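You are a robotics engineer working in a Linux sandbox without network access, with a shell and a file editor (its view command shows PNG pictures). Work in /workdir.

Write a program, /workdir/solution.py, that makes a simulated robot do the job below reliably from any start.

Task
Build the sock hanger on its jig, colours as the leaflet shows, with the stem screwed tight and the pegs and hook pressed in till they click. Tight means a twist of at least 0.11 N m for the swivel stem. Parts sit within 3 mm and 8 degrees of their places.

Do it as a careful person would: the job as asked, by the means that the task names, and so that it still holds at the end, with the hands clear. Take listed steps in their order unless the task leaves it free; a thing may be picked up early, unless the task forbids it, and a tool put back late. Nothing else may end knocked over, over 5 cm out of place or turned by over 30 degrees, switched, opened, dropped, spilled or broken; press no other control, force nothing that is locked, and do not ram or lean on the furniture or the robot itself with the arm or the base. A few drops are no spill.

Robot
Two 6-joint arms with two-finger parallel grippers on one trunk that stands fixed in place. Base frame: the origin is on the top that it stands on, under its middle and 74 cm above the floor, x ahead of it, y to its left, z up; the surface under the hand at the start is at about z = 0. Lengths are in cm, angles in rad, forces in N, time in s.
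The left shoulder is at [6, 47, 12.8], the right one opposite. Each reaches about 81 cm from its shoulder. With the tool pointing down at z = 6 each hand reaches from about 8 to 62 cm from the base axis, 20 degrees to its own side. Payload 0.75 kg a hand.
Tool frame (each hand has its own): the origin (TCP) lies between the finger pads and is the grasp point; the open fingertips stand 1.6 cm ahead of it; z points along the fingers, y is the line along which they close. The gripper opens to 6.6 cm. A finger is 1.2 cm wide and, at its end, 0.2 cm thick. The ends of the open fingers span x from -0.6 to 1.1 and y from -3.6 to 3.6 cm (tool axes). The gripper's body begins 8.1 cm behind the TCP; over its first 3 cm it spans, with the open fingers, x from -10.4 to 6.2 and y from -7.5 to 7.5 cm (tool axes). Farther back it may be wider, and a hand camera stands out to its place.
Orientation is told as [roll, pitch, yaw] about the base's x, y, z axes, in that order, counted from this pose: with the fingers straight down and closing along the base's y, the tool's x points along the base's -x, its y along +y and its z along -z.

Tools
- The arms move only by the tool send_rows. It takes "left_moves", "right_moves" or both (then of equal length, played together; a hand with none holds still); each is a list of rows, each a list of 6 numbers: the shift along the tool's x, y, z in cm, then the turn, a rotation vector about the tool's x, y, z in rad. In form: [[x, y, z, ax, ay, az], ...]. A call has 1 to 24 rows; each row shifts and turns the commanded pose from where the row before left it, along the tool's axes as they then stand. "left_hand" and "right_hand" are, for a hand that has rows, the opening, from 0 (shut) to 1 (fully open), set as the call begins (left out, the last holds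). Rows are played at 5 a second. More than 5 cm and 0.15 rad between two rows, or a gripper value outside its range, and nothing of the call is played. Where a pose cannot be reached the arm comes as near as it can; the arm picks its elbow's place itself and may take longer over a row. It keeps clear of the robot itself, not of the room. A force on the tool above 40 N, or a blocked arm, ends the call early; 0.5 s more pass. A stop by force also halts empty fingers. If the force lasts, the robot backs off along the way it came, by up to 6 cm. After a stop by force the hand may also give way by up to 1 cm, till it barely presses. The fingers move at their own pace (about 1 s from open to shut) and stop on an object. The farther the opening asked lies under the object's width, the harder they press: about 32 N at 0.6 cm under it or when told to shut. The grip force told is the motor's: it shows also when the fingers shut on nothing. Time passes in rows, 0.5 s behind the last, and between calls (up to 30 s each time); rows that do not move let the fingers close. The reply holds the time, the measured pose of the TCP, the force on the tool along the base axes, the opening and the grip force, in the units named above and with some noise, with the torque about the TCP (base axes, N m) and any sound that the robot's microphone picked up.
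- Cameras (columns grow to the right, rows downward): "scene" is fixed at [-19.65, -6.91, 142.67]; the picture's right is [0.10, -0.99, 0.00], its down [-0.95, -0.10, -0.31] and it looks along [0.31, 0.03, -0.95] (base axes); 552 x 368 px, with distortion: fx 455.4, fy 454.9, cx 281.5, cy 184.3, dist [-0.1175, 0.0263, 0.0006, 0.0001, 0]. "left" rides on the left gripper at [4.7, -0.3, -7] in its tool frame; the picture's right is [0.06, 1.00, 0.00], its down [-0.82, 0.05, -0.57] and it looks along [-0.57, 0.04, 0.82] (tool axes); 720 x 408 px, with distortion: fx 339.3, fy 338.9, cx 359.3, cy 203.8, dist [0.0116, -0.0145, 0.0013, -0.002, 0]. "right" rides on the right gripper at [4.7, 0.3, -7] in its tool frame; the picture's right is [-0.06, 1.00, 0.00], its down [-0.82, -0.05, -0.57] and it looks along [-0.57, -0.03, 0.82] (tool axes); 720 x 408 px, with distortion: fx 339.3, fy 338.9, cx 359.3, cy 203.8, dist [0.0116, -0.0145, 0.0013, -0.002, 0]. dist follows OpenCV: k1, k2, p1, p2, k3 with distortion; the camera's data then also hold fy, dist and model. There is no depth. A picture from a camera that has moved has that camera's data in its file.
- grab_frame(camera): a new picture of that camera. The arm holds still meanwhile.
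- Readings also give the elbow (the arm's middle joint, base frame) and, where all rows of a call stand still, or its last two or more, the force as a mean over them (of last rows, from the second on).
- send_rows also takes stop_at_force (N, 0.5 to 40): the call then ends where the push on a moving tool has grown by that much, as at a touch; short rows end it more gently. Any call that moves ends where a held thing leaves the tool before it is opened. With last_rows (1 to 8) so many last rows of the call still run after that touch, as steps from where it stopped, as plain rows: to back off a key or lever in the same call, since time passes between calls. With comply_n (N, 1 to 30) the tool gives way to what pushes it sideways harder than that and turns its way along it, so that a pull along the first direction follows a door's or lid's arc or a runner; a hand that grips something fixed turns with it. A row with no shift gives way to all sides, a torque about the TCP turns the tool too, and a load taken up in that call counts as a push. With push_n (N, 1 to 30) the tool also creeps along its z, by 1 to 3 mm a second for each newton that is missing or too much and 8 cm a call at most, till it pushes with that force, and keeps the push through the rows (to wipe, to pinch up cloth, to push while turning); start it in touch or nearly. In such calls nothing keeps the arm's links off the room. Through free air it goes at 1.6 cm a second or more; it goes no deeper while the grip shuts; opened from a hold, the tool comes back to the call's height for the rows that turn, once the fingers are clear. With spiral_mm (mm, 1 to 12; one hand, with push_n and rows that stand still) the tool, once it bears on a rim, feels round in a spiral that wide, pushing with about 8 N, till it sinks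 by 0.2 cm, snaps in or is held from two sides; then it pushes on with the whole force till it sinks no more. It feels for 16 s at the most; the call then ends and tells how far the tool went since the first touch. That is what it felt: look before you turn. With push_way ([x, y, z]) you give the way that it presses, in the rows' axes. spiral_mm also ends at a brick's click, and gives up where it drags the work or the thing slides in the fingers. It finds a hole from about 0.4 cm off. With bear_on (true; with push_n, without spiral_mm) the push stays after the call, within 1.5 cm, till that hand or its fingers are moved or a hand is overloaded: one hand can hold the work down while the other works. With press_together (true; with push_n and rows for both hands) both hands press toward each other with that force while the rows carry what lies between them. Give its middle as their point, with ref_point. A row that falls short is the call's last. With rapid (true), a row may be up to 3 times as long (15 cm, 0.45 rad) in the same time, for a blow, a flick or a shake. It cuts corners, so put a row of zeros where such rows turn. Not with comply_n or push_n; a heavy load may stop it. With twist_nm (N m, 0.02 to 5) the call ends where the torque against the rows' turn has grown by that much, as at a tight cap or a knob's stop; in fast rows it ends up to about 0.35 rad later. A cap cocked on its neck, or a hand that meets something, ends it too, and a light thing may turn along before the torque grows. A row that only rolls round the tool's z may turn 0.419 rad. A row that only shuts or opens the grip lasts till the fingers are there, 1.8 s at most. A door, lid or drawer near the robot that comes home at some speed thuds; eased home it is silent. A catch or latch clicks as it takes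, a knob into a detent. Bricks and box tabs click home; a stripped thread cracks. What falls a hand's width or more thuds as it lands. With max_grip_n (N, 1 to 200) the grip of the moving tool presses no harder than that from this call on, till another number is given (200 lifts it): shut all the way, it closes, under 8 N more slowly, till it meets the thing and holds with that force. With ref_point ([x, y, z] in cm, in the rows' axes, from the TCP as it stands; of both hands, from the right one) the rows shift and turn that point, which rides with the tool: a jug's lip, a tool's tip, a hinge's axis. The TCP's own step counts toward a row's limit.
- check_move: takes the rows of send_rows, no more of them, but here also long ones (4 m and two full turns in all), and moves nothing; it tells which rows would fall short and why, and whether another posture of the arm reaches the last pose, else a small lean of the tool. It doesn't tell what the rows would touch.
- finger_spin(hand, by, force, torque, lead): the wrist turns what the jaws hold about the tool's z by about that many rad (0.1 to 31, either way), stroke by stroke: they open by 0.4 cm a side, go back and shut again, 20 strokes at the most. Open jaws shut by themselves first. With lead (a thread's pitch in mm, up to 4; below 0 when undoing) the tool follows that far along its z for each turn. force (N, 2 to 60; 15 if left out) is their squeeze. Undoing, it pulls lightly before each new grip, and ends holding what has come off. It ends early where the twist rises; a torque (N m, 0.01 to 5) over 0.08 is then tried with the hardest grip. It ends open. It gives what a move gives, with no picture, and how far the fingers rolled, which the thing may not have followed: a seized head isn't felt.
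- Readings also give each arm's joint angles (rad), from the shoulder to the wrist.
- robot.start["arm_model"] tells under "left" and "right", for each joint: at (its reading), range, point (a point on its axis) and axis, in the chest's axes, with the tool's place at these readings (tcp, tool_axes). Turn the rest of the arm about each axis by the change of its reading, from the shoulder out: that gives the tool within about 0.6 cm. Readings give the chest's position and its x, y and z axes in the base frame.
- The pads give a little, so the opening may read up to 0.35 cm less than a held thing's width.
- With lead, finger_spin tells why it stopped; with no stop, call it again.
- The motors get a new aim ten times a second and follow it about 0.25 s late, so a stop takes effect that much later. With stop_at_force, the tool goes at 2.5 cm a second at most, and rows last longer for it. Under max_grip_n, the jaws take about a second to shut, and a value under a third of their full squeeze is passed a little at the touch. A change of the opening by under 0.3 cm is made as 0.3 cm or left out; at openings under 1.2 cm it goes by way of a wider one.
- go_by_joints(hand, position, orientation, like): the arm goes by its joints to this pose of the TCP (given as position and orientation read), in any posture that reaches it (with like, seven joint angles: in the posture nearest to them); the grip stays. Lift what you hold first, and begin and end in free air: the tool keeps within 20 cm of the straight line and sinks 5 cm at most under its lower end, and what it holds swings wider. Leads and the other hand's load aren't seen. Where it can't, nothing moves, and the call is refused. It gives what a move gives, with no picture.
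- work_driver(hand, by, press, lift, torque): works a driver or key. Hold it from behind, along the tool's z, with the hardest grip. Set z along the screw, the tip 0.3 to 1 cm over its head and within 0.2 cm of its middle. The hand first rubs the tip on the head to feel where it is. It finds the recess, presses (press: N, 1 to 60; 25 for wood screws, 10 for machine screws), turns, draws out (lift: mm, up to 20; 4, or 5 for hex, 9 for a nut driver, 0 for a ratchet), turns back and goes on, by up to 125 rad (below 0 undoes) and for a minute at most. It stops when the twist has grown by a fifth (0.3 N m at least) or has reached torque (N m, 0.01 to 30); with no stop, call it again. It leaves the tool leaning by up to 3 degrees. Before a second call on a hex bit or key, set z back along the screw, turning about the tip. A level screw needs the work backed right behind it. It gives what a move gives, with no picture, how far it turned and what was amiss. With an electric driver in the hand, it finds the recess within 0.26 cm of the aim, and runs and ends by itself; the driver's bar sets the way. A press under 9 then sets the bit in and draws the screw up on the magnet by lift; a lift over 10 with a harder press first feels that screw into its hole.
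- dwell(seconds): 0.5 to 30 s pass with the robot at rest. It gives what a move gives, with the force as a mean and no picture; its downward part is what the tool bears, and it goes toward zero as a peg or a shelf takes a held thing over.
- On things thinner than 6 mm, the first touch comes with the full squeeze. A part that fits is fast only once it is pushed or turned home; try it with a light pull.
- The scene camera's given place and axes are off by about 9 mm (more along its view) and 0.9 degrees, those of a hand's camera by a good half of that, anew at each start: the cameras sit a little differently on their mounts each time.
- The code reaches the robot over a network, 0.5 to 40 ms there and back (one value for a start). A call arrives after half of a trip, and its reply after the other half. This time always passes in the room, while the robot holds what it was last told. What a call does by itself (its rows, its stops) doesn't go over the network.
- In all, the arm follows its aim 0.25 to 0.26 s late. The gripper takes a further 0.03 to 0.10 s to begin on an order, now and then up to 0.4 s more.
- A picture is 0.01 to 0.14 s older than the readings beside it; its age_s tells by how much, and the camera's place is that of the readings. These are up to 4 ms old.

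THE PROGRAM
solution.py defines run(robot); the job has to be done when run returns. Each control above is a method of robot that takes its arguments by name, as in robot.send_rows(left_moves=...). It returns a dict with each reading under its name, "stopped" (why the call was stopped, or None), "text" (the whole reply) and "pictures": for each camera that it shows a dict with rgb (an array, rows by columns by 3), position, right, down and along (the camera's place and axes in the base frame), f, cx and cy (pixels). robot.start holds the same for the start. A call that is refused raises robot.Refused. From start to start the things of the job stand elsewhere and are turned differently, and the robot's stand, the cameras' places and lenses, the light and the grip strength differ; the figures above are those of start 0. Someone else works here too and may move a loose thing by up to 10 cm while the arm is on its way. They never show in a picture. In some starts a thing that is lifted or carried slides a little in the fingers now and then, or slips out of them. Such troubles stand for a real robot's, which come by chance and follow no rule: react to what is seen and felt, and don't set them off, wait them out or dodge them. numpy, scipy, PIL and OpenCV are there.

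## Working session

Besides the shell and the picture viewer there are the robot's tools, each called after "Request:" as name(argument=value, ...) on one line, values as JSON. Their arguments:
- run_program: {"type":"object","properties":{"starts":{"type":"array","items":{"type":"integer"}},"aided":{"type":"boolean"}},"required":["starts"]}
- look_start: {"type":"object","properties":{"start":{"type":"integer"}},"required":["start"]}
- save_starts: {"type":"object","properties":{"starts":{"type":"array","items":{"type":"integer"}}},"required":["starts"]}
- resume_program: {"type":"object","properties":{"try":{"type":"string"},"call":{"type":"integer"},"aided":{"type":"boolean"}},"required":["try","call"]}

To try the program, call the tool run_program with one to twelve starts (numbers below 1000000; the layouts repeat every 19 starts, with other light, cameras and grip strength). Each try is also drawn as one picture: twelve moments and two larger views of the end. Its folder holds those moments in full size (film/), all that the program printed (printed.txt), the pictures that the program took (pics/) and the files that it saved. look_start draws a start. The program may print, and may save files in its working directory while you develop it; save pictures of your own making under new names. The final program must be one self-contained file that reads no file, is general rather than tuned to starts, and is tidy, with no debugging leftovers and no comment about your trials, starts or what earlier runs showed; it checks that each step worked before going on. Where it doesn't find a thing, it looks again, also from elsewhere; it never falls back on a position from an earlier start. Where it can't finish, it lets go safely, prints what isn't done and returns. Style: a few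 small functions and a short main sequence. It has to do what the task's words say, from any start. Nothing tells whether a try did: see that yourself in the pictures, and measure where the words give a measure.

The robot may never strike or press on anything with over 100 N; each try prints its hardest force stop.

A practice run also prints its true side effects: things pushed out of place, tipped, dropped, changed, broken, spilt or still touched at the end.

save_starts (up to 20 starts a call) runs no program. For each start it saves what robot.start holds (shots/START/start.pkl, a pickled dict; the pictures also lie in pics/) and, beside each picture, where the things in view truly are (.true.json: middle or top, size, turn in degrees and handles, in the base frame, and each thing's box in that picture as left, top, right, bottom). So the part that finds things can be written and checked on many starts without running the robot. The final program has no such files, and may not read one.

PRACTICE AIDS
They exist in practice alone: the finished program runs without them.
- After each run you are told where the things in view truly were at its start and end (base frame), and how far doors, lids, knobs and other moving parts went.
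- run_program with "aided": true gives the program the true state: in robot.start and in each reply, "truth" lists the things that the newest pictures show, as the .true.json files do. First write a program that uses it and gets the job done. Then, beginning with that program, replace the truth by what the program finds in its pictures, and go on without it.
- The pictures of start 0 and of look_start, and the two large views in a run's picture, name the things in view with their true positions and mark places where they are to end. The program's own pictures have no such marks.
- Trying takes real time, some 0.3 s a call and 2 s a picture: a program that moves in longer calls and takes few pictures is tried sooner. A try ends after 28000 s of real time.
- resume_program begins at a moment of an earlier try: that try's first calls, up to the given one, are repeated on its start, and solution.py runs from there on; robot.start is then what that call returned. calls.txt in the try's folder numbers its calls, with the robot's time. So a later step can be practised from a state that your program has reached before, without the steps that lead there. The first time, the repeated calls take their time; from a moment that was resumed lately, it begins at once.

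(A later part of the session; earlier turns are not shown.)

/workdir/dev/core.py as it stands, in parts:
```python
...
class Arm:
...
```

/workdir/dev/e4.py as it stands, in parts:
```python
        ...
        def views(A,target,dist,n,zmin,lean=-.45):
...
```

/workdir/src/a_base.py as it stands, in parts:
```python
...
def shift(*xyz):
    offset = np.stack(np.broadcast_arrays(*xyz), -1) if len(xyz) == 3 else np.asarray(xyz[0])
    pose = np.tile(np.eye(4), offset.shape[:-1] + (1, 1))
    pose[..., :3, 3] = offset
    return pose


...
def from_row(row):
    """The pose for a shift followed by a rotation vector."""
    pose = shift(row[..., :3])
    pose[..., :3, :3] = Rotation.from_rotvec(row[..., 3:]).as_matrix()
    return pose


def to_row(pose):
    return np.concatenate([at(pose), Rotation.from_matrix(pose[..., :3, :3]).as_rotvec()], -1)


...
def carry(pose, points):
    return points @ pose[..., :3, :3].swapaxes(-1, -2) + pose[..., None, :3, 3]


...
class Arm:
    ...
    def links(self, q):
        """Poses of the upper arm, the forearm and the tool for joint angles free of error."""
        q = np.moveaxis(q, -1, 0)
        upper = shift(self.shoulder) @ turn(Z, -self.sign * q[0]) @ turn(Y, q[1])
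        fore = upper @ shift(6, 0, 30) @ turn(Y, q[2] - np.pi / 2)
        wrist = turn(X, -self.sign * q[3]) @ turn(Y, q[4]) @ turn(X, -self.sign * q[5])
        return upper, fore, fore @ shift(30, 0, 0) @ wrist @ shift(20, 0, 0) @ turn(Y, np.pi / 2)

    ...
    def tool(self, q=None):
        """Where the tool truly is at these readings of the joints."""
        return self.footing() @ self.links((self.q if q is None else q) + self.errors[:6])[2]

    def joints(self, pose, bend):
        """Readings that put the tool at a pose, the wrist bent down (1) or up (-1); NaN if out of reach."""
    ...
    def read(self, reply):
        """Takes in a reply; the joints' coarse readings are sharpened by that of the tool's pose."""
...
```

View /workdir/tmp/a.png

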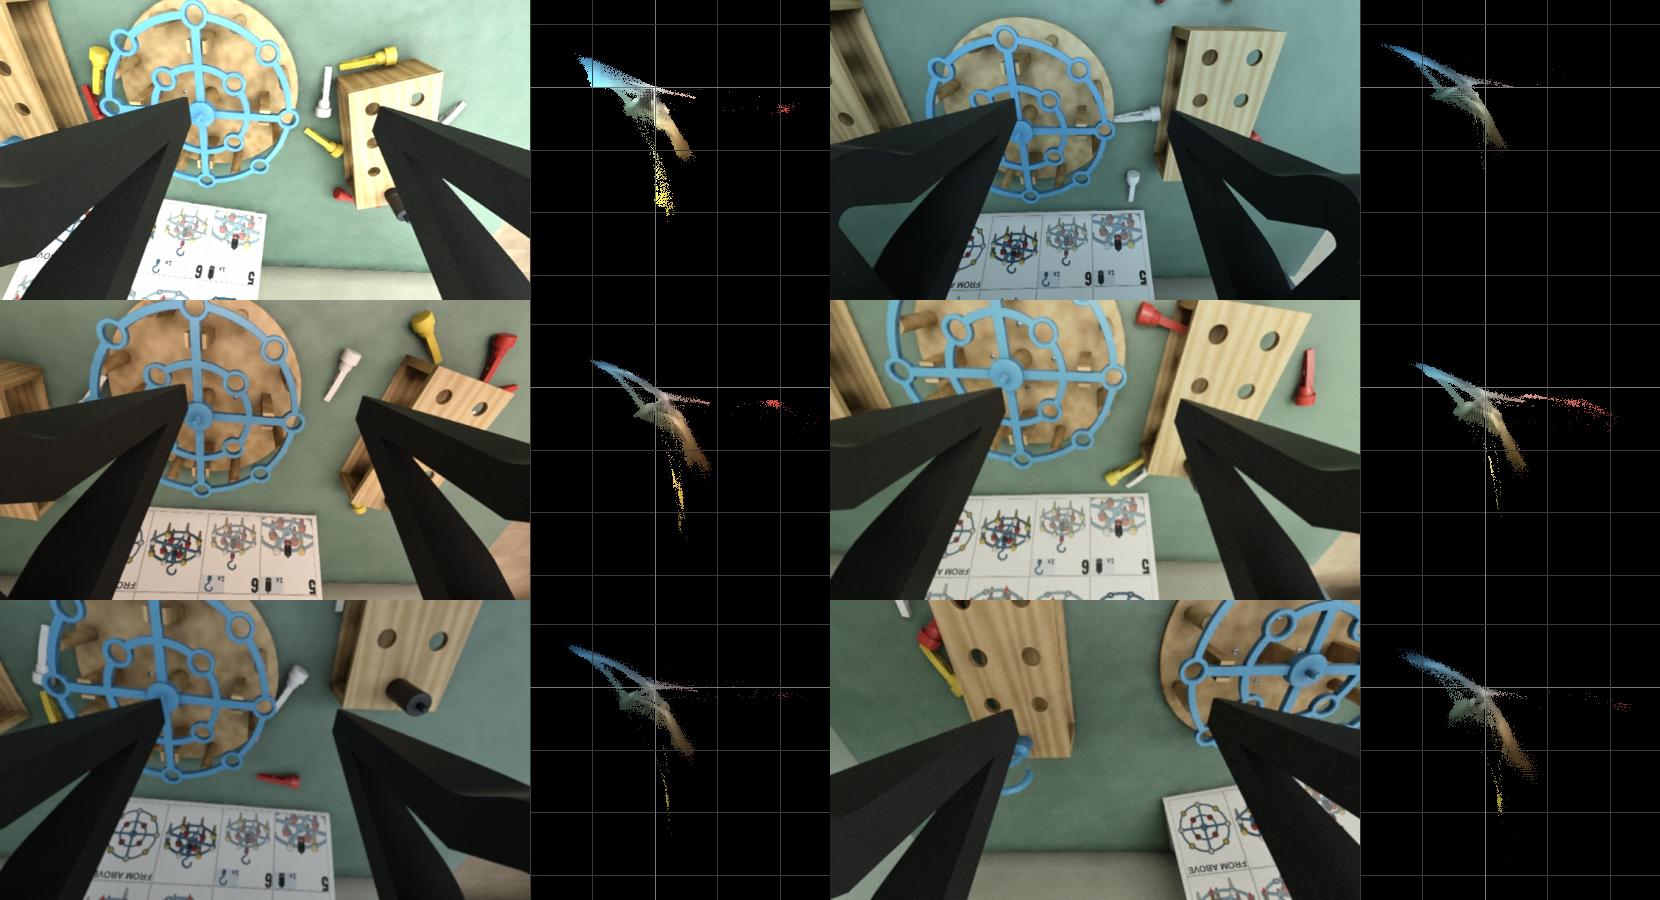

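```bash
cd /workdir && cat > src/b_vision.py <<'E'


# ---------------------------------------------------------------- pictures

def ramp(value, low, high):
    return np.clip((value - low) / (high - low), 0, 1)


def hull(pixels):
    return cv2.convexHull(pixels.astype(np.float32), returnPoints=False)[:, 0]


class View:
    """A picture freed of distortion, with its camera's pose and maps of the colours in it."""

    def __init__(self, picture, arm=None):
        self.focal = np.array([picture["f"], picture.get("fy", picture["f"])])
        self.middle = np.array([picture["cx"], picture["cy"]])
        self.size = picture["rgb"].shape[1::-1]
        lens = np.vstack([np.c_[np.diag(self.focal), self.middle], UP])
        bend = np.array(picture.get("dist", [0.0] * 5))
        maps = cv2.initUndistortRectifyMap(lens, bend, None, lens, self.size, cv2.CV_32FC1)
        self.rgb = cv2.remap(picture["rgb"], *maps, cv2.INTER_LINEAR, borderMode=cv2.BORDER_REPLICATE)
        self.told = shift(picture["position"])
        axes = np.c_[picture["right"], picture["down"], picture["along"]]
        self.told[:3, :3] = Rotation.from_matrix(axes).as_matrix()
        self.arm, self.pose, self.maps = arm, self.told, {}
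        self.clear = np.ones(self.size[::-1], np.uint8)
        if arm:
            self.q, self.mount = arm.q, inv(arm.links(arm.q)[2]) @ self.told
            self.place()
            self.hide_fingers(arm)

    def place(self):
        self.pose = self.arm.tool(self.q) @ self.mount @ from_row(self.arm.errors[12:])

    def project(self, points, camera=None):
        local = carry(inv(self.pose if camera is None else camera), points)
        return local[..., :2] / np.maximum(local[..., 2:], 0.5) * self.focal + self.middle

    def onto(self, pixels, height, camera=None):
        """Where the pixels' rays meet a level plane."""
        camera = self.pose if camera is None else camera
        rays = np.c_[(pixels - self.middle) / self.focal, np.ones(len(pixels))] @ camera[:3, :3].T
        return at(camera) + rays * (height - camera[Z, 3]) / np.minimum(rays[:, 2:], -1e-3)

    def hide_fingers(self, arm):
        finger = FINGER[FINGER[:, Z] > -5.5, :3] + [0, arm.width / 2, 0]
        for points in (finger, finger * [1, -1, 1]):
            pixels = self.project(carry(arm.tool(), points))
            corners = pixels[hull(pixels)].astype(np.int32)
            cv2.fillConvexPoly(self.clear, corners, 0)
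            cv2.polylines(self.clear, [corners], True, 0, 5)

    def sample(self, image, pixels):
        flat = pixels.reshape(-1, pixels.shape[-2], 2).astype(np.float32)
        return cv2.remap(image, flat, None, cv2.INTER_LINEAR).reshape(pixels.shape[:-1])

    def tones(self):
        """Logarithms of red over green, blue over green, and green."""
        red, green, blue = np.moveaxis(np.log(cv2.GaussianBlur(self.rgb + np.float32(4), (0, 0), .7)), -1, 0)
        return np.stack([red - green, blue - green, green], -1)

    def colour(self, name):
        """How surely each pixel has that colour, from 0 to 1."""
        if name not in self.maps:
            red, blue, light = np.moveaxis(self.tones() - getattr(self.arm, "white", 0), -1, 0)
            self.maps[name] = COLOURS[name](red, blue, light).astype(np.float32)
        return self.maps[name]


COLOURS = {
    "blue": lambda red, blue, light: ramp(1.6 * blue - red, 0.15, 0.75),
}


def fit(views, colour, outline, guess, spread, blurs):
    """Adjusts some numbers till a shape covers just what has its colour in the views.

    outline(view, numbers, pixels) tells how far the pixels lie outside the shape, in pixels.
    Returns the numbers, and how well and how much of the shape was seen, both from 0 to 1.
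    """
    numbers, guess = np.array(guess, float), np.array(guess, float)
    chance = np.random.default_rng(0)
    for blur in blurs:
        samples = []
        for view in views:
            pixels = band(view, lambda pixels: outline(view, numbers, pixels), 2 * blur + 1)
            pixels = pixels[view.clear[pixels[:, 1], pixels[:, 0]] > 0]
            pixels = chance.permutation(pixels)[:int(6000 / blur)]
            shade = cv2.GaussianBlur(view.colour(colour), (0, 0), blur / 2)[pixels[:, 1], pixels[:, 0]]
            samples.append((view, pixels, shade))

        def misfit(step):
            trial = guess + step * spread
            return np.concatenate([.5 - .5 * np.tanh(outline(view, trial, pixels) / blur) - shade
                                   for view, pixels, shade in samples] + [step])
        step = least_squares(misfit, (numbers - guess) / spread, max_nfev=6, ftol=1e-3, xtol=1e-3,
                             loss="soft_l1", f_scale=.3).x
        numbers = guess + step * spread
    return numbers


def band(view, outside, width):
    """The pixels that lie within some width of an outline."""
    coarse = np.mgrid[3:view.size[0] - 3:7, 3:view.size[1] - 3:7].reshape(2, -1).T
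    coarse = coarse[np.abs(outside(coarse)) < width + 5]
    pixels = (coarse[:, None] + np.mgrid[-3:4, -3:4].reshape(2, -1).T).reshape(-1, 2)
    return pixels[np.abs(outside(pixels)) < width]


# ---------------------------------------------------------------- the ring, and calibration on it

RING_BOTTOM, RING_TOP = 7.6, 8.35
EYES = np.array([(radius * np.cos(k * np.pi / 4), radius * np.sin(k * np.pi / 4), RING_TOP)
                 for radius, first in ((6, 1), (11.5, 0), (11.5, 1)) for k in range(first, 8, 2)])


def ring_outside(x, y):
    """How far points lie outside the ring, seen from above."""
    x, y = np.maximum(np.abs(x), np.abs(y)), np.minimum(np.abs(x), np.abs(y))
    out = np.hypot(x, y)
    eye = np.min([np.hypot(x - a, y - b) for a, b, _ in EYES[::4]], 0)
    parts = [np.abs(out - 11.5) - .37, np.abs(out - 6) - .335, np.maximum(y - .445, out - 11.5),
             eye - 1.4, out - 1.8]
    return np.maximum(np.min(parts, 0), .975 - eye)


def camera_by_ring(view, camera):
    """The camera's pose in the ring's frame, found from a near guess."""
    pivot = shift(0, 0, norm(at(camera) - 8 * UP))

    def outline(view, row, pixels):
        trial = camera @ pivot @ from_row(row) @ inv(pivot)
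        low, high = view.onto(pixels, RING_BOTTOM, trial), view.onto(pixels, RING_TOP, trial)
        points = np.array([low, (low + high) / 2, high])
        return ring_outside(points[..., X], points[..., Y]).min(0) * view.focal[0] / norm(low - at(trial), axis=1)
    row = fit([view], "blue", outline, np.zeros(6), np.array([2, 2, 2, .1, .1, .1]), (7, 4, 2.5, 1.3, 1.3))
    return camera @ pivot @ from_row(row) @ inv(pivot)
E
cat > dev/lib.py <<'E'
import glob,pickle,time,sys,json
src=''.join(open(f).read() for f in sorted(glob.glob('/workdir/src/[a-y]_*.py')))
open('/workdir/tmp/full.py','w').write(src)
exec(compile(src,'/workdir/tmp/full.py','exec'))
np.set_printoptions(linewidth=200,suppress=True,precision=2)
class Rb: pass
def stub(s=0):
    r=Rb();r.start=pickle.load(open(f'/workdir/shots/{s}/start.pkl','rb'));return r
def tile(ims,cols,name='a'):
    ims=list(ims)
    while len(ims)%cols: ims.append(ims[0]*0)
    cv2.imwrite(f'/workdir/tmp/{name}.png',np.vstack([np.hstack(ims[k:k+cols]) for k in range(0,len(ims),cols)]))
E
cat > dev/t_ring.py <<'E'
exec(open('dev/lib.py').read())
D=pickle.load(open('tmp/ringfits.pkl','rb'));rng=np.random.default_rng(0);E=[];t=time.time();r=stub()
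for d in D[::2]:
    A=Arm(r,d['side']);A.q=A.joints(shift(d['p'])@np.block([[d['Rt'],np.zeros((3,1))],[0,0,0,1]]),1);A.width=6.6
    v=View(d['pic'],A);T=shift(d['c']);T[:3,:3]=d['R']
    pv=shift(0,0,norm(at(T)-8*UP))
    G=T@pv@from_row(rng.normal(0,[.25,.25,.7,.04,.04,.02]))@inv(pv)
    C=camera_by_ring(v,G);e=to_row(inv(T@pv)@C@pv);E.append(e);d['C']=C
E=np.array(E)*[10,10,10,1000,1000,1000];print(time.time()-t,E.mean(0),E.std(0),np.abs(E).max(0))
E
python3 dev/t_ring.py
```

```text
Traceback (most recent call last):
  File "/workdir/dev/t_ring.py", line 5, in <module>
    v=View(d['pic'],A);T=shift(d['c']);T[:3,:3]=d['R']
  File "/workdir/tmp/full.py", line 307, in __init__
    self.size = picture["rgb"].shape[1::-1]
                ~~~~~~~^^^^^^^
KeyError: 'rgb'
```

```bash
cd /workdir; ls; ls src dev tmp runs; cat src/a_base.py
```

```text
dev
pics
runs
shots
solution.py
src
start0
tmp
dev:
cal0.py
calib0.py
core.py
e10.py
e2.py
e3.py
e4.py
e5.py
e6.py
e7.py
e8.py
e9.py
errfit.py
hist.py
kin.py
lib.py
pics.py
sheet.py
t_ring.py
vis0.py
x.sh

runs:
002_start1
003_start0
004_start0
004_start2
004_start5
005_start0
006_start0
007_start0
008_start0
009_start0
010_start0
011_start0
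012_start0
013_start0
014_start0
015_start0
016_start0
017_start0
018_start0
019_start0
020_start0

src:
a_base.py
b_vision.py

tmp:
a.png
b.png
full.py
gripviews.pkl
partviews.pkl
ringfits.pkl
sheetA.png
sheetB.png
t.py
"""Builds the sock hanger on its jig: twelve pegs as the leaflet shows, then the stem, then the hook.

Lengths are in cm and angles in rad. A pose is a 4 x 4 matrix; most helpers also take stacks of poses.
"""
from collections import namedtuple
from functools import cached_property
from itertools import product

import cv2
import numpy as np
from numpy.linalg import inv, norm
from scipy.optimize import least_squares
from scipy.spatial.transform import Rotation


class Trouble(Exception):
    """A step did not go as planned."""


# ---------------------------------------------------------------- poses and solids

X, Y, Z = range(3)
UP = np.array([0.0, 0.0, 1.0])
Solid = namedtuple("Solid", "pose half radius pad")  # a box, widened by a radius round its z axis


def unit(v):
    return v / norm(v, axis=-1, keepdims=True)


def shift(*xyz):
    offset = np.stack(np.broadcast_arrays(*xyz), -1) if len(xyz) == 3 else np.asarray(xyz[0])
    pose = np.tile(np.eye(4), offset.shape[:-1] + (1, 1))
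    pose[..., :3, 3] = offset
    return pose


def turn(axis, angle):
    pose = np.tile(np.eye(4), np.shape(angle) + (1, 1))
    i, j = (axis + 1) % 3, (axis + 2) % 3
    pose[..., i, i] = pose[..., j, j] = np.cos(angle)
    pose[..., j, i], pose[..., i, j] = np.sin(angle), -np.sin(angle)
    return pose


def from_row(row):
    """The pose for a shift followed by a rotation vector."""
    pose = shift(row[..., :3])
    pose[..., :3, :3] = Rotation.from_rotvec(row[..., 3:]).as_matrix()
    return pose


def to_row(pose):
    return np.concatenate([at(pose), Rotation.from_matrix(pose[..., :3, :3]).as_rotvec()], -1)


def at(pose):
    return pose[..., :3, 3]


def carry(pose, points):
    return points @ pose[..., :3, :3].swapaxes(-1, -2) + pose[..., None, :3, 3]


def grid(*axes):
    """All combinations of the given values, one array for each axis."""
    return np.array(list(product(*axes)), float).T


def gaps(points, solid):
    """How far each point lies outside a solid's padding."""
    beyond = np.abs(carry(inv(solid.pose), points)) - solid.half
    out = np.maximum(beyond, 0)
    side = np.hypot(out[:, 0], out[:, 1]) + np.minimum(beyond[:, :2].max(1), 0) - solid.radius
    inside = np.minimum(np.maximum(side, beyond[:, 2]), 0)
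    return np.hypot(np.maximum(side, 0), out[:, 2]) + inside - solid.pad


def clearance(balls, solids, most=3.0):
    """The least gap to any solid, for each set of balls (rows of x, y, z, radius)."""
    flat = balls.reshape(-1, 4)
    gap = np.full(len(flat), most)
    for solid in solids:
        reach = np.abs(solid.pose[:3, :3]) @ np.add(solid.half, [solid.radius, solid.radius, 0])
        reach, middle = reach + solid.pad + most, at(solid.pose)
        near = np.flatnonzero(flat[:, Z] - flat[:, 3] < middle[Z] + reach[Z])
        for axis in (Y, X):
            near = near[np.abs(flat[near, axis] - middle[axis]) - flat[near, 3] < reach[axis]]
        gap[near] = np.minimum(gap[near], gaps(flat[near, :3], solid) - flat[near, 3])
    return gap.reshape(balls.shape[:-1]).min(-1)


def skin(sections, step, radius):
    """Balls over the surface of a block given by its cross-sections (z, x0, x1, y0, y1)."""
    def spaced(a, b):
        return np.linspace(a, b, int(np.max(np.abs(np.subtract(b, a))) / step) + 2)
    levels = np.vstack([spaced(a, b)[:-1] for a, b in zip(sections, sections[1:])] + [sections[-1]])
    return np.array([(x, y, z, radius) for z, x0, x1, y0, y1 in levels
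                     for x in spaced(x0, x1) for y in spaced(y0, y1)
                     if x in (x0, x1) or y in (y0, y1) or z == levels[0][0]])


def carry_balls(pose, balls):
    points = carry(pose, balls[:, :3])
    return np.concatenate([points, np.broadcast_to(balls[:, 3:], points.shape[:-1] + (1,))], -1)


# ---------------------------------------------------------------- the arms

OPEN = 6.6
TIP = 1.6  # the fingertips' place along the tool's z
FINGER = skin([(TIP, -.45, .85, 0, .25), (-3.8, -2.5, 3.3, 0, 2.25), (-5, -1.8, 2.6, 0, 2.4),
               (-7.5, -1.5, 2.3, 0, 2.4)], 1.3, 0.05)
PALM = np.vstack([skin([(-7.5, -1.3, 2.3, -7.5, 7.5), (-9.8, -1.3, 2.3, -7.5, 7.5)], 1.9, 0.2),
                  skin([(-7.2, 2.3, 6.3, -1.1, 1.1), (-9.6, 2.3, 6.3, -1.1, 1.1)], 1.4, 0.1),
                  skin([(-9.7, -10.2, 2, -3.3, 3.3), (-13.7, -11.6, 2, -3.3, 3.3)], 2.3, 0.5),
                  [(0, 0, z, 3.6) for z in (-15, -18, -21)]])
FOREARM = np.array([(x, 0, 0, 3.8) for x in range(0, 30, 3)], float)
LOWEST = np.array([-2.9, -1.7, 0.45, -2.95, -1.7, -2.97])
HIGHEST = np.array([2.9, 1.15, 2.95, 2.95, 2.12, 2.97])
FRICTION_LAG = np.array([3.5, 6, 6, 3, 3, 4]) * 1e-3  # how far a moving joint trails its aim
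GIVE = np.array([3, 3, 5, 12, 15, 30]) * 1e-5  # rad for each N cm on a joint
TRANSIT_ROOM = 2.0


class Arm:
    """One arm: its kinematics, corrected by calibration, and its moves."""

    def __init__(self, robot, side):
        self.robot, self.side = robot, side
        self.sign = 1 if side == "left" else -1
        self.shoulder = np.add(robot.start["arm_model"][side]["point"][1], [0, 0, 12.8])
        self.errors = np.zeros(18)  # of the joints' zeros, the shoulder's pose and the camera's pose
        self.load = None  # the part in the fingers, and its pose in the tool's frame
        self.read(robot.start)
        self.aim, self.way = self.q, np.zeros(6)

    def links(self, q):
        """Poses of the upper arm, the forearm and the tool for joint angles free of error."""
        q = np.moveaxis(q, -1, 0)
        upper = shift(self.shoulder) @ turn(Z, -self.sign * q[0]) @ turn(Y, q[1])
        fore = upper @ shift(6, 0, 30) @ turn(Y, q[2] - np.pi / 2)
        wrist = turn(X, -self.sign * q[3]) @ turn(Y, q[4]) @ turn(X, -self.sign * q[5])
        return upper, fore, fore @ shift(30, 0, 0) @ wrist @ shift(20, 0, 0) @ turn(Y, np.pi / 2)

    def footing(self):
        return shift(self.shoulder) @ from_row(self.errors[6:12]) @ shift(-self.shoulder)

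    def tool(self, q=None):
        """Where the tool truly is at these readings of the joints."""
        return self.footing() @ self.links((self.q if q is None else q) + self.errors[:6])[2]

    def joints(self, pose, bend):
        """Readings that put the tool at a pose, the wrist bent down (1) or up (-1); NaN if out of reach."""
        pose = inv(self.footing()) @ pose
        x, y, z = np.moveaxis(at(pose) - 20 * pose[..., :3, Z] - self.shoulder, -1, 0)
        out, upper, kink = np.hypot(x, y), np.hypot(6, 30), np.arctan2(6, 30)
        span = np.hypot(out, z)
        with np.errstate(invalid="ignore"):
            lift = np.pi / 2 - np.arctan2(z, out) - np.arccos((span ** 2 + 36) / (2 * upper * span)) - kink
            elbow = np.pi - np.arccos((1836 - span ** 2) / (60 * upper)) + kink
        swing = np.arctan2(y, x)
        w = turn(Y, np.pi / 2 - lift - elbow) @ turn(Z, -swing) @ pose @ turn(Y, -np.pi / 2)
        q = np.stack([-self.sign * swing, lift, elbow,
                      -self.sign * np.arctan2(bend * w[..., 1, 0], -bend * w[..., 2, 0]),
                      bend * np.arccos(np.clip(w[..., 0, 0], -1, 1)),
                      -self.sign * np.arctan2(bend * w[..., 0, 1], bend * w[..., 0, 2])], -1)
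        q = q - self.errors[:6]
        return np.where(((q > LOWEST) & (q < HIGHEST)).all(-1, keepdims=True), q, np.nan)

    def jacobian(self, q):
        poses = self.links(q + np.vstack([np.zeros(6), 1e-5 * np.eye(6)]))[2]
        return to_row(inv(poses[0]) @ poses[1:]).T / 1e-5

    def balls(self, q, width, loaded=True):
        """The forearm, the hand and what it holds, as balls."""
        _, fore, tool = (self.footing() @ link for link in self.links(q + self.errors[:6]))
        finger = FINGER + [0, width / 2, 0, 0]
        hand = [finger, finger * [1, -1, 1, 1], PALM]
        if self.load and loaded:
            hand.append(carry_balls(self.load[1], self.load[0].kind.balls))
        return np.concatenate([carry_balls(tool, np.vstack(hand)), carry_balls(fore, FOREARM)], -2)

    def solids(self, q=None):
        """The arm as an obstacle for the other one."""
        upper, fore, tool = self.links((self.q if q is None else q) + self.errors[:6])
        return [Solid(upper @ shift(3, 0, 15), (6, 4, 19), 0, 3),
                Solid(fore @ shift(15, 0, 0), (18, 4, 4), 0, 3),
                Solid(tool @ shift(.4, 0, -3), (3, 4.5, 4.6), 0, 2),
                Solid(tool @ shift(2.5, 0, -8.6), (3.8, 7.5, 1.3), 0, 2.5),
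                Solid(tool @ shift(-4, 0, -12), (7.5, 3.3, 2.3), 0, 2.5),
                Solid(tool @ shift(0, 0, -18), (0, 0, 5), 3.6, 2.5)]

    def read(self, reply):
        """Takes in a reply; the joints' coarse readings are sharpened by that of the tool's pose."""
        self.reply, self.width = reply, reply[self.side + "_width"]
        roll, pitch, yaw = reply[self.side + "_orientation"]
        told = shift(reply[self.side + "_position"]) @ turn(Z, yaw) @ turn(Y, pitch) @ turn(X, roll)
        q = np.delete(reply[self.side + "_joint angles"], 2)
        weights = np.array([.1, .1, .1, 1, 1, 1])
        slope = weights[:, None] * self.jacobian(q)
        miss = weights * to_row(inv(self.links(q)[2]) @ told @ turn(Y, np.pi))
        self.q = q + np.linalg.solve(slope.T @ slope + np.eye(6), slope.T @ miss)

    def play(self, aims, width=None, **options):
        """Sends the motors through a list of aims. Returns whether a click was heard."""
        poses = self.links(np.vstack([self.aim, aims]))[2]
        rows = np.round(to_row(inv(poses[:-1]) @ poses[1:]), 7).tolist()
        if width is not None:
            options[self.side + "_hand"] = min(width / OPEN, 1.0)
        self.clicked = False
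        for first in range(0, len(rows), 24):
            self.read(self.robot.send_rows(**{self.side + "_moves": rows[first:first + 24]}, **options))
            self.clicked |= any(word in self.reply["text"] for word in ("snap", "click"))
            if self.reply["stopped"]:
                self.aim, self.way = self.q, np.zeros(6)
                raise Trouble(self.reply["stopped"])
        self.aim = aims[-1]
        return self.clicked

    def spaced(self, corners, fine=1):
        """Joint angles through the corners, near enough to each other to be played as rows."""
        path = []
        for a, b in zip(corners, corners[1:]):
            poses = self.links(np.linspace(a, b, 9))[2]
            steps = to_row(inv(poses[:-1]) @ poses[1:])
            count = 8 * max(norm(steps[:, :3], axis=1).max() / 4, norm(steps[:, 3:], axis=1).max() / .12)
            path.extend(np.linspace(a, b, int(max(count, np.abs(b - a).max() / .15) * fine) + 2)[1:])

    def follow(self, path, **options):
        """Moves the joints along a path, aiming ahead of each by as much as it trails."""
        lag = np.clip(self.aim - self.q - FRICTION_LAG * self.way, -.02, .02)
        aims = []
        for before, q in zip([self.q, *path], path):
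            self.way = np.clip(self.way + (q - before) / .002, -1, 1)
            aims.append(q + lag + FRICTION_LAG * self.way)
        return self.play(self.spaced([self.aim, *aims, aims[-1]]), **options)

    def line(self, goal, step):
        """Joint angles along the straight line from the tool's pose to another."""
        start = self.tool()
        move = to_row(inv(start) @ goal)
        count = int(max(norm(move[:3]) / step, norm(move[3:]) / .08)) + 1
        poses = start @ from_row(np.linspace(0, 1, count + 1)[1:, None] * move)
        path = self.joints(poses, np.sign(self.q[4] + self.errors[4]))
        if not (np.abs(np.diff([self.q, *path], axis=0)) < .7).all():
            raise Trouble("the arm cannot follow the line")
        return path

    def slide(self, goal, step=1.5, **options):
        return self.follow(self.line(goal, step), **options)

    def settle(self, goal, within, tries=5):
        """Corrects the tool's place till it is near enough to the goal."""
        for _ in range(tries):
            if norm(at(self.tool()) - at(goal)) < within:
                return
            self.slide(goal, 0.15)

    def grip(self, width, **options):
        self.play([self.aim] * 2, width, **options)

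    def route(self, goal, solids, width):
        """Corners of a free path to the goal: straight if it can be, else by ever wider detours."""
        chance = np.random.default_rng(0)
        ends = clearance(self.balls(np.array([self.q, goal]), width), solids)
        for attempt in range(400):
            size = min(0.15 + attempt / 60, 1.5)
            detour = chance.normal([0, -.35, -.15, 0, 0, 0], [.25, .2, .3, .3, .4, .5], (2, 6)) * size
            along = np.sort(chance.uniform(-.5, 1.5, (2, 1)), 0).clip(0, 1)
            vias = (self.q + along * (goal - self.q) + detour).clip(LOWEST, HIGHEST)
            corners = [self.q, *vias[:(attempt > 0) + (attempt > 10)], goal]
            path = self.spaced(corners, fine=2)
            gone = np.cumsum(norm(np.diff([self.q, *path], axis=0), axis=1)) * 4
            need = np.minimum(np.minimum(ends[0] + gone, ends[1] + gone[-1] - gone) - .3, TRANSIT_ROOM)
            if all((clearance(self.balls(path[k::3], width), solids) >= need[k::3]).all()
                   for k in range(min(3, len(path)))):
                return corners
        raise Trouble("no free way for the %s arm" % self.side)

    def travel(self, goal, solids, width=None):
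        for _ in range(3):
            corners = self.route(goal, solids, max(self.width, width or 0))
            self.follow(self.spaced(corners), width=width)
            if np.abs(self.q - goal).max() < 0.3:
                return
        raise Trouble("the %s arm did not arrive" % self.side)
```

```bash
cd /workdir; cat src/b_vision.py; cat dev/lib.py; cat dev/t_ring.py
```

```text
# ---------------------------------------------------------------- pictures

def ramp(value, low, high):
    return np.clip((value - low) / (high - low), 0, 1)


def hull(pixels):
    return cv2.convexHull(pixels.astype(np.float32), returnPoints=False)[:, 0]


class View:
    """A picture freed of distortion, with its camera's pose and maps of the colours in it."""

    def __init__(self, picture, arm=None):
        self.focal = np.array([picture["f"], picture.get("fy", picture["f"])])
        self.middle = np.array([picture["cx"], picture["cy"]])
        self.size = picture["rgb"].shape[1::-1]
        lens = np.vstack([np.c_[np.diag(self.focal), self.middle], UP])
        bend = np.array(picture.get("dist", [0.0] * 5))
        maps = cv2.initUndistortRectifyMap(lens, bend, None, lens, self.size, cv2.CV_32FC1)
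        self.rgb = cv2.remap(picture["rgb"], *maps, cv2.INTER_LINEAR, borderMode=cv2.BORDER_REPLICATE)
        self.told = shift(picture["position"])
        axes = np.c_[picture["right"], picture["down"], picture["along"]]
        self.told[:3, :3] = Rotation.from_matrix(axes).as_matrix()
        self.arm, self.pose, self.maps = arm, self.told, {}
        self.clear = np.ones(self.size[::-1], np.uint8)
        if arm:
            self.q, self.mount = arm.q, inv(arm.links(arm.q)[2]) @ self.told
            self.place()
            self.hide_fingers(arm)

    def place(self):
        self.pose = self.arm.tool(self.q) @ self.mount @ from_row(self.arm.errors[12:])

    def project(self, points, camera=None):
        local = carry(inv(self.pose if camera is None else camera), points)
        return local[..., :2] / np.maximum(local[..., 2:], 0.5) * self.focal + self.middle

    def onto(self, pixels, height, camera=None):
        """Where the pixels' rays meet a level plane."""
        camera = self.pose if camera is None else camera
        rays = np.c_[(pixels - self.middle) / self.focal, np.ones(len(pixels))] @ camera[:3, :3].T
        return at(camera) + rays * (height - camera[Z, 3]) / np.minimum(rays[:, 2:], -1e-3)

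    def hide_fingers(self, arm):
        finger = FINGER[FINGER[:, Z] > -5.5, :3] + [0, arm.width / 2, 0]
        for points in (finger, finger * [1, -1, 1]):
            pixels = self.project(carry(arm.tool(), points))
            corners = pixels[hull(pixels)].astype(np.int32)
            cv2.fillConvexPoly(self.clear, corners, 0)
            cv2.polylines(self.clear, [corners], True, 0, 5)

    def sample(self, image, pixels):
        flat = pixels.reshape(-1, pixels.shape[-2], 2).astype(np.float32)
        return cv2.remap(image, flat, None, cv2.INTER_LINEAR).reshape(pixels.shape[:-1])

    def tones(self):
        """Logarithms of red over green, blue over green, and green."""
        red, green, blue = np.moveaxis(np.log(cv2.GaussianBlur(self.rgb + np.float32(4), (0, 0), .7)), -1, 0)
        return np.stack([red - green, blue - green, green], -1)

    def colour(self, name):
        """How surely each pixel has that colour, from 0 to 1."""
        if name not in self.maps:
            red, blue, light = np.moveaxis(self.tones() - getattr(self.arm, "white", 0), -1, 0)
            self.maps[name] = COLOURS[name](red, blue, light).astype(np.float32)
        return self.maps[name]


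COLOURS = {
    "blue": lambda red, blue, light: ramp(1.6 * blue - red, 0.15, 0.75),
}


def fit(views, colour, outline, guess, spread, blurs):
    """Adjusts some numbers till a shape covers just what has its colour in the views.

    outline(view, numbers, pixels) tells how far the pixels lie outside the shape, in pixels.
    Returns the numbers, and how well and how much of the shape was seen, both from 0 to 1.
    """
    numbers, guess = np.array(guess, float), np.array(guess, float)
    chance = np.random.default_rng(0)
    for blur in blurs:
        samples = []
        for view in views:
            pixels = band(view, lambda pixels: outline(view, numbers, pixels), 2 * blur + 1)
            pixels = pixels[view.clear[pixels[:, 1], pixels[:, 0]] > 0]
            pixels = chance.permutation(pixels)[:int(6000 / blur)]
            shade = cv2.GaussianBlur(view.colour(colour), (0, 0), blur / 2)[pixels[:, 1], pixels[:, 0]]
            samples.append((view, pixels, shade))

        def misfit(step):
            trial = guess + step * spread
            return np.concatenate([.5 - .5 * np.tanh(outline(view, trial, pixels) / blur) - shade
                                   for view, pixels, shade in samples] + [step])
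        step = least_squares(misfit, (numbers - guess) / spread, max_nfev=6, ftol=1e-3, xtol=1e-3,
                             loss="soft_l1", f_scale=.3).x
        numbers = guess + step * spread
    return numbers


def band(view, outside, width):
    """The pixels that lie within some width of an outline."""
    coarse = np.mgrid[3:view.size[0] - 3:7, 3:view.size[1] - 3:7].reshape(2, -1).T
    coarse = coarse[np.abs(outside(coarse)) < width + 5]
    pixels = (coarse[:, None] + np.mgrid[-3:4, -3:4].reshape(2, -1).T).reshape(-1, 2)
    return pixels[np.abs(outside(pixels)) < width]


# ---------------------------------------------------------------- the ring, and calibration on it

RING_BOTTOM, RING_TOP = 7.6, 8.35
EYES = np.array([(radius * np.cos(k * np.pi / 4), radius * np.sin(k * np.pi / 4), RING_TOP)
                 for radius, first in ((6, 1), (11.5, 0), (11.5, 1)) for k in range(first, 8, 2)])


def ring_outside(x, y):
    """How far points lie outside the ring, seen from above."""
    x, y = np.maximum(np.abs(x), np.abs(y)), np.minimum(np.abs(x), np.abs(y))
    out = np.hypot(x, y)
    eye = np.min([np.hypot(x - a, y - b) for a, b, _ in EYES[::4]], 0)
    parts = [np.abs(out - 11.5) - .37, np.abs(out - 6) - .335, np.maximum(y - .445, out - 11.5),
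             eye - 1.4, out - 1.8]
    return np.maximum(np.min(parts, 0), .975 - eye)


def camera_by_ring(view, camera):
    """The camera's pose in the ring's frame, found from a near guess."""
    pivot = shift(0, 0, norm(at(camera) - 8 * UP))

    def outline(view, row, pixels):
        trial = camera @ pivot @ from_row(row) @ inv(pivot)
        low, high = view.onto(pixels, RING_BOTTOM, trial), view.onto(pixels, RING_TOP, trial)
        points = np.array([low, (low + high) / 2, high])
        return ring_outside(points[..., X], points[..., Y]).min(0) * view.focal[0] / norm(low - at(trial), axis=1)
    row = fit([view], "blue", outline, np.zeros(6), np.array([2, 2, 2, .1, .1, .1]), (7, 4, 2.5, 1.3, 1.3))
    return camera @ pivot @ from_row(row) @ inv(pivot)
import glob,pickle,time,sys,json
src=''.join(open(f).read() for f in sorted(glob.glob('/workdir/src/[a-y]_*.py')))
open('/workdir/tmp/full.py','w').write(src)
exec(compile(src,'/workdir/tmp/full.py','exec'))
np.set_printoptions(linewidth=200,suppress=True,precision=2)
class Rb: pass
def stub(s=0):
    r=Rb();r.start=pickle.load(open(f'/workdir/shots/{s}/start.pkl','rb'));return r
def tile(ims,cols,name='a'):
    ims=list(ims)
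    while len(ims)%cols: ims.append(ims[0]*0)
    cv2.imwrite(f'/workdir/tmp/{name}.png',np.vstack([np.hstack(ims[k:k+cols]) for k in range(0,len(ims),cols)]))
exec(open('dev/lib.py').read())
D=pickle.load(open('tmp/ringfits.pkl','rb'));rng=np.random.default_rng(0);E=[];t=time.time();r=stub()
for d in D[::2]:
    A=Arm(r,d['side']);A.q=A.joints(shift(d['p'])@np.block([[d['Rt'],np.zeros((3,1))],[0,0,0,1]]),1);A.width=6.6
    v=View(d['pic'],A);T=shift(d['c']);T[:3,:3]=d['R']
    pv=shift(0,0,norm(at(T)-8*UP))
    G=T@pv@from_row(rng.normal(0,[.25,.25,.7,.04,.04,.02]))@inv(pv)
    C=camera_by_ring(v,G);e=to_row(inv(T@pv)@C@pv);E.append(e);d['C']=C
E=np.array(E)*[10,10,10,1000,1000,1000];print(time.time()-t,E.mean(0),E.std(0),np.abs(E).max(0))
```

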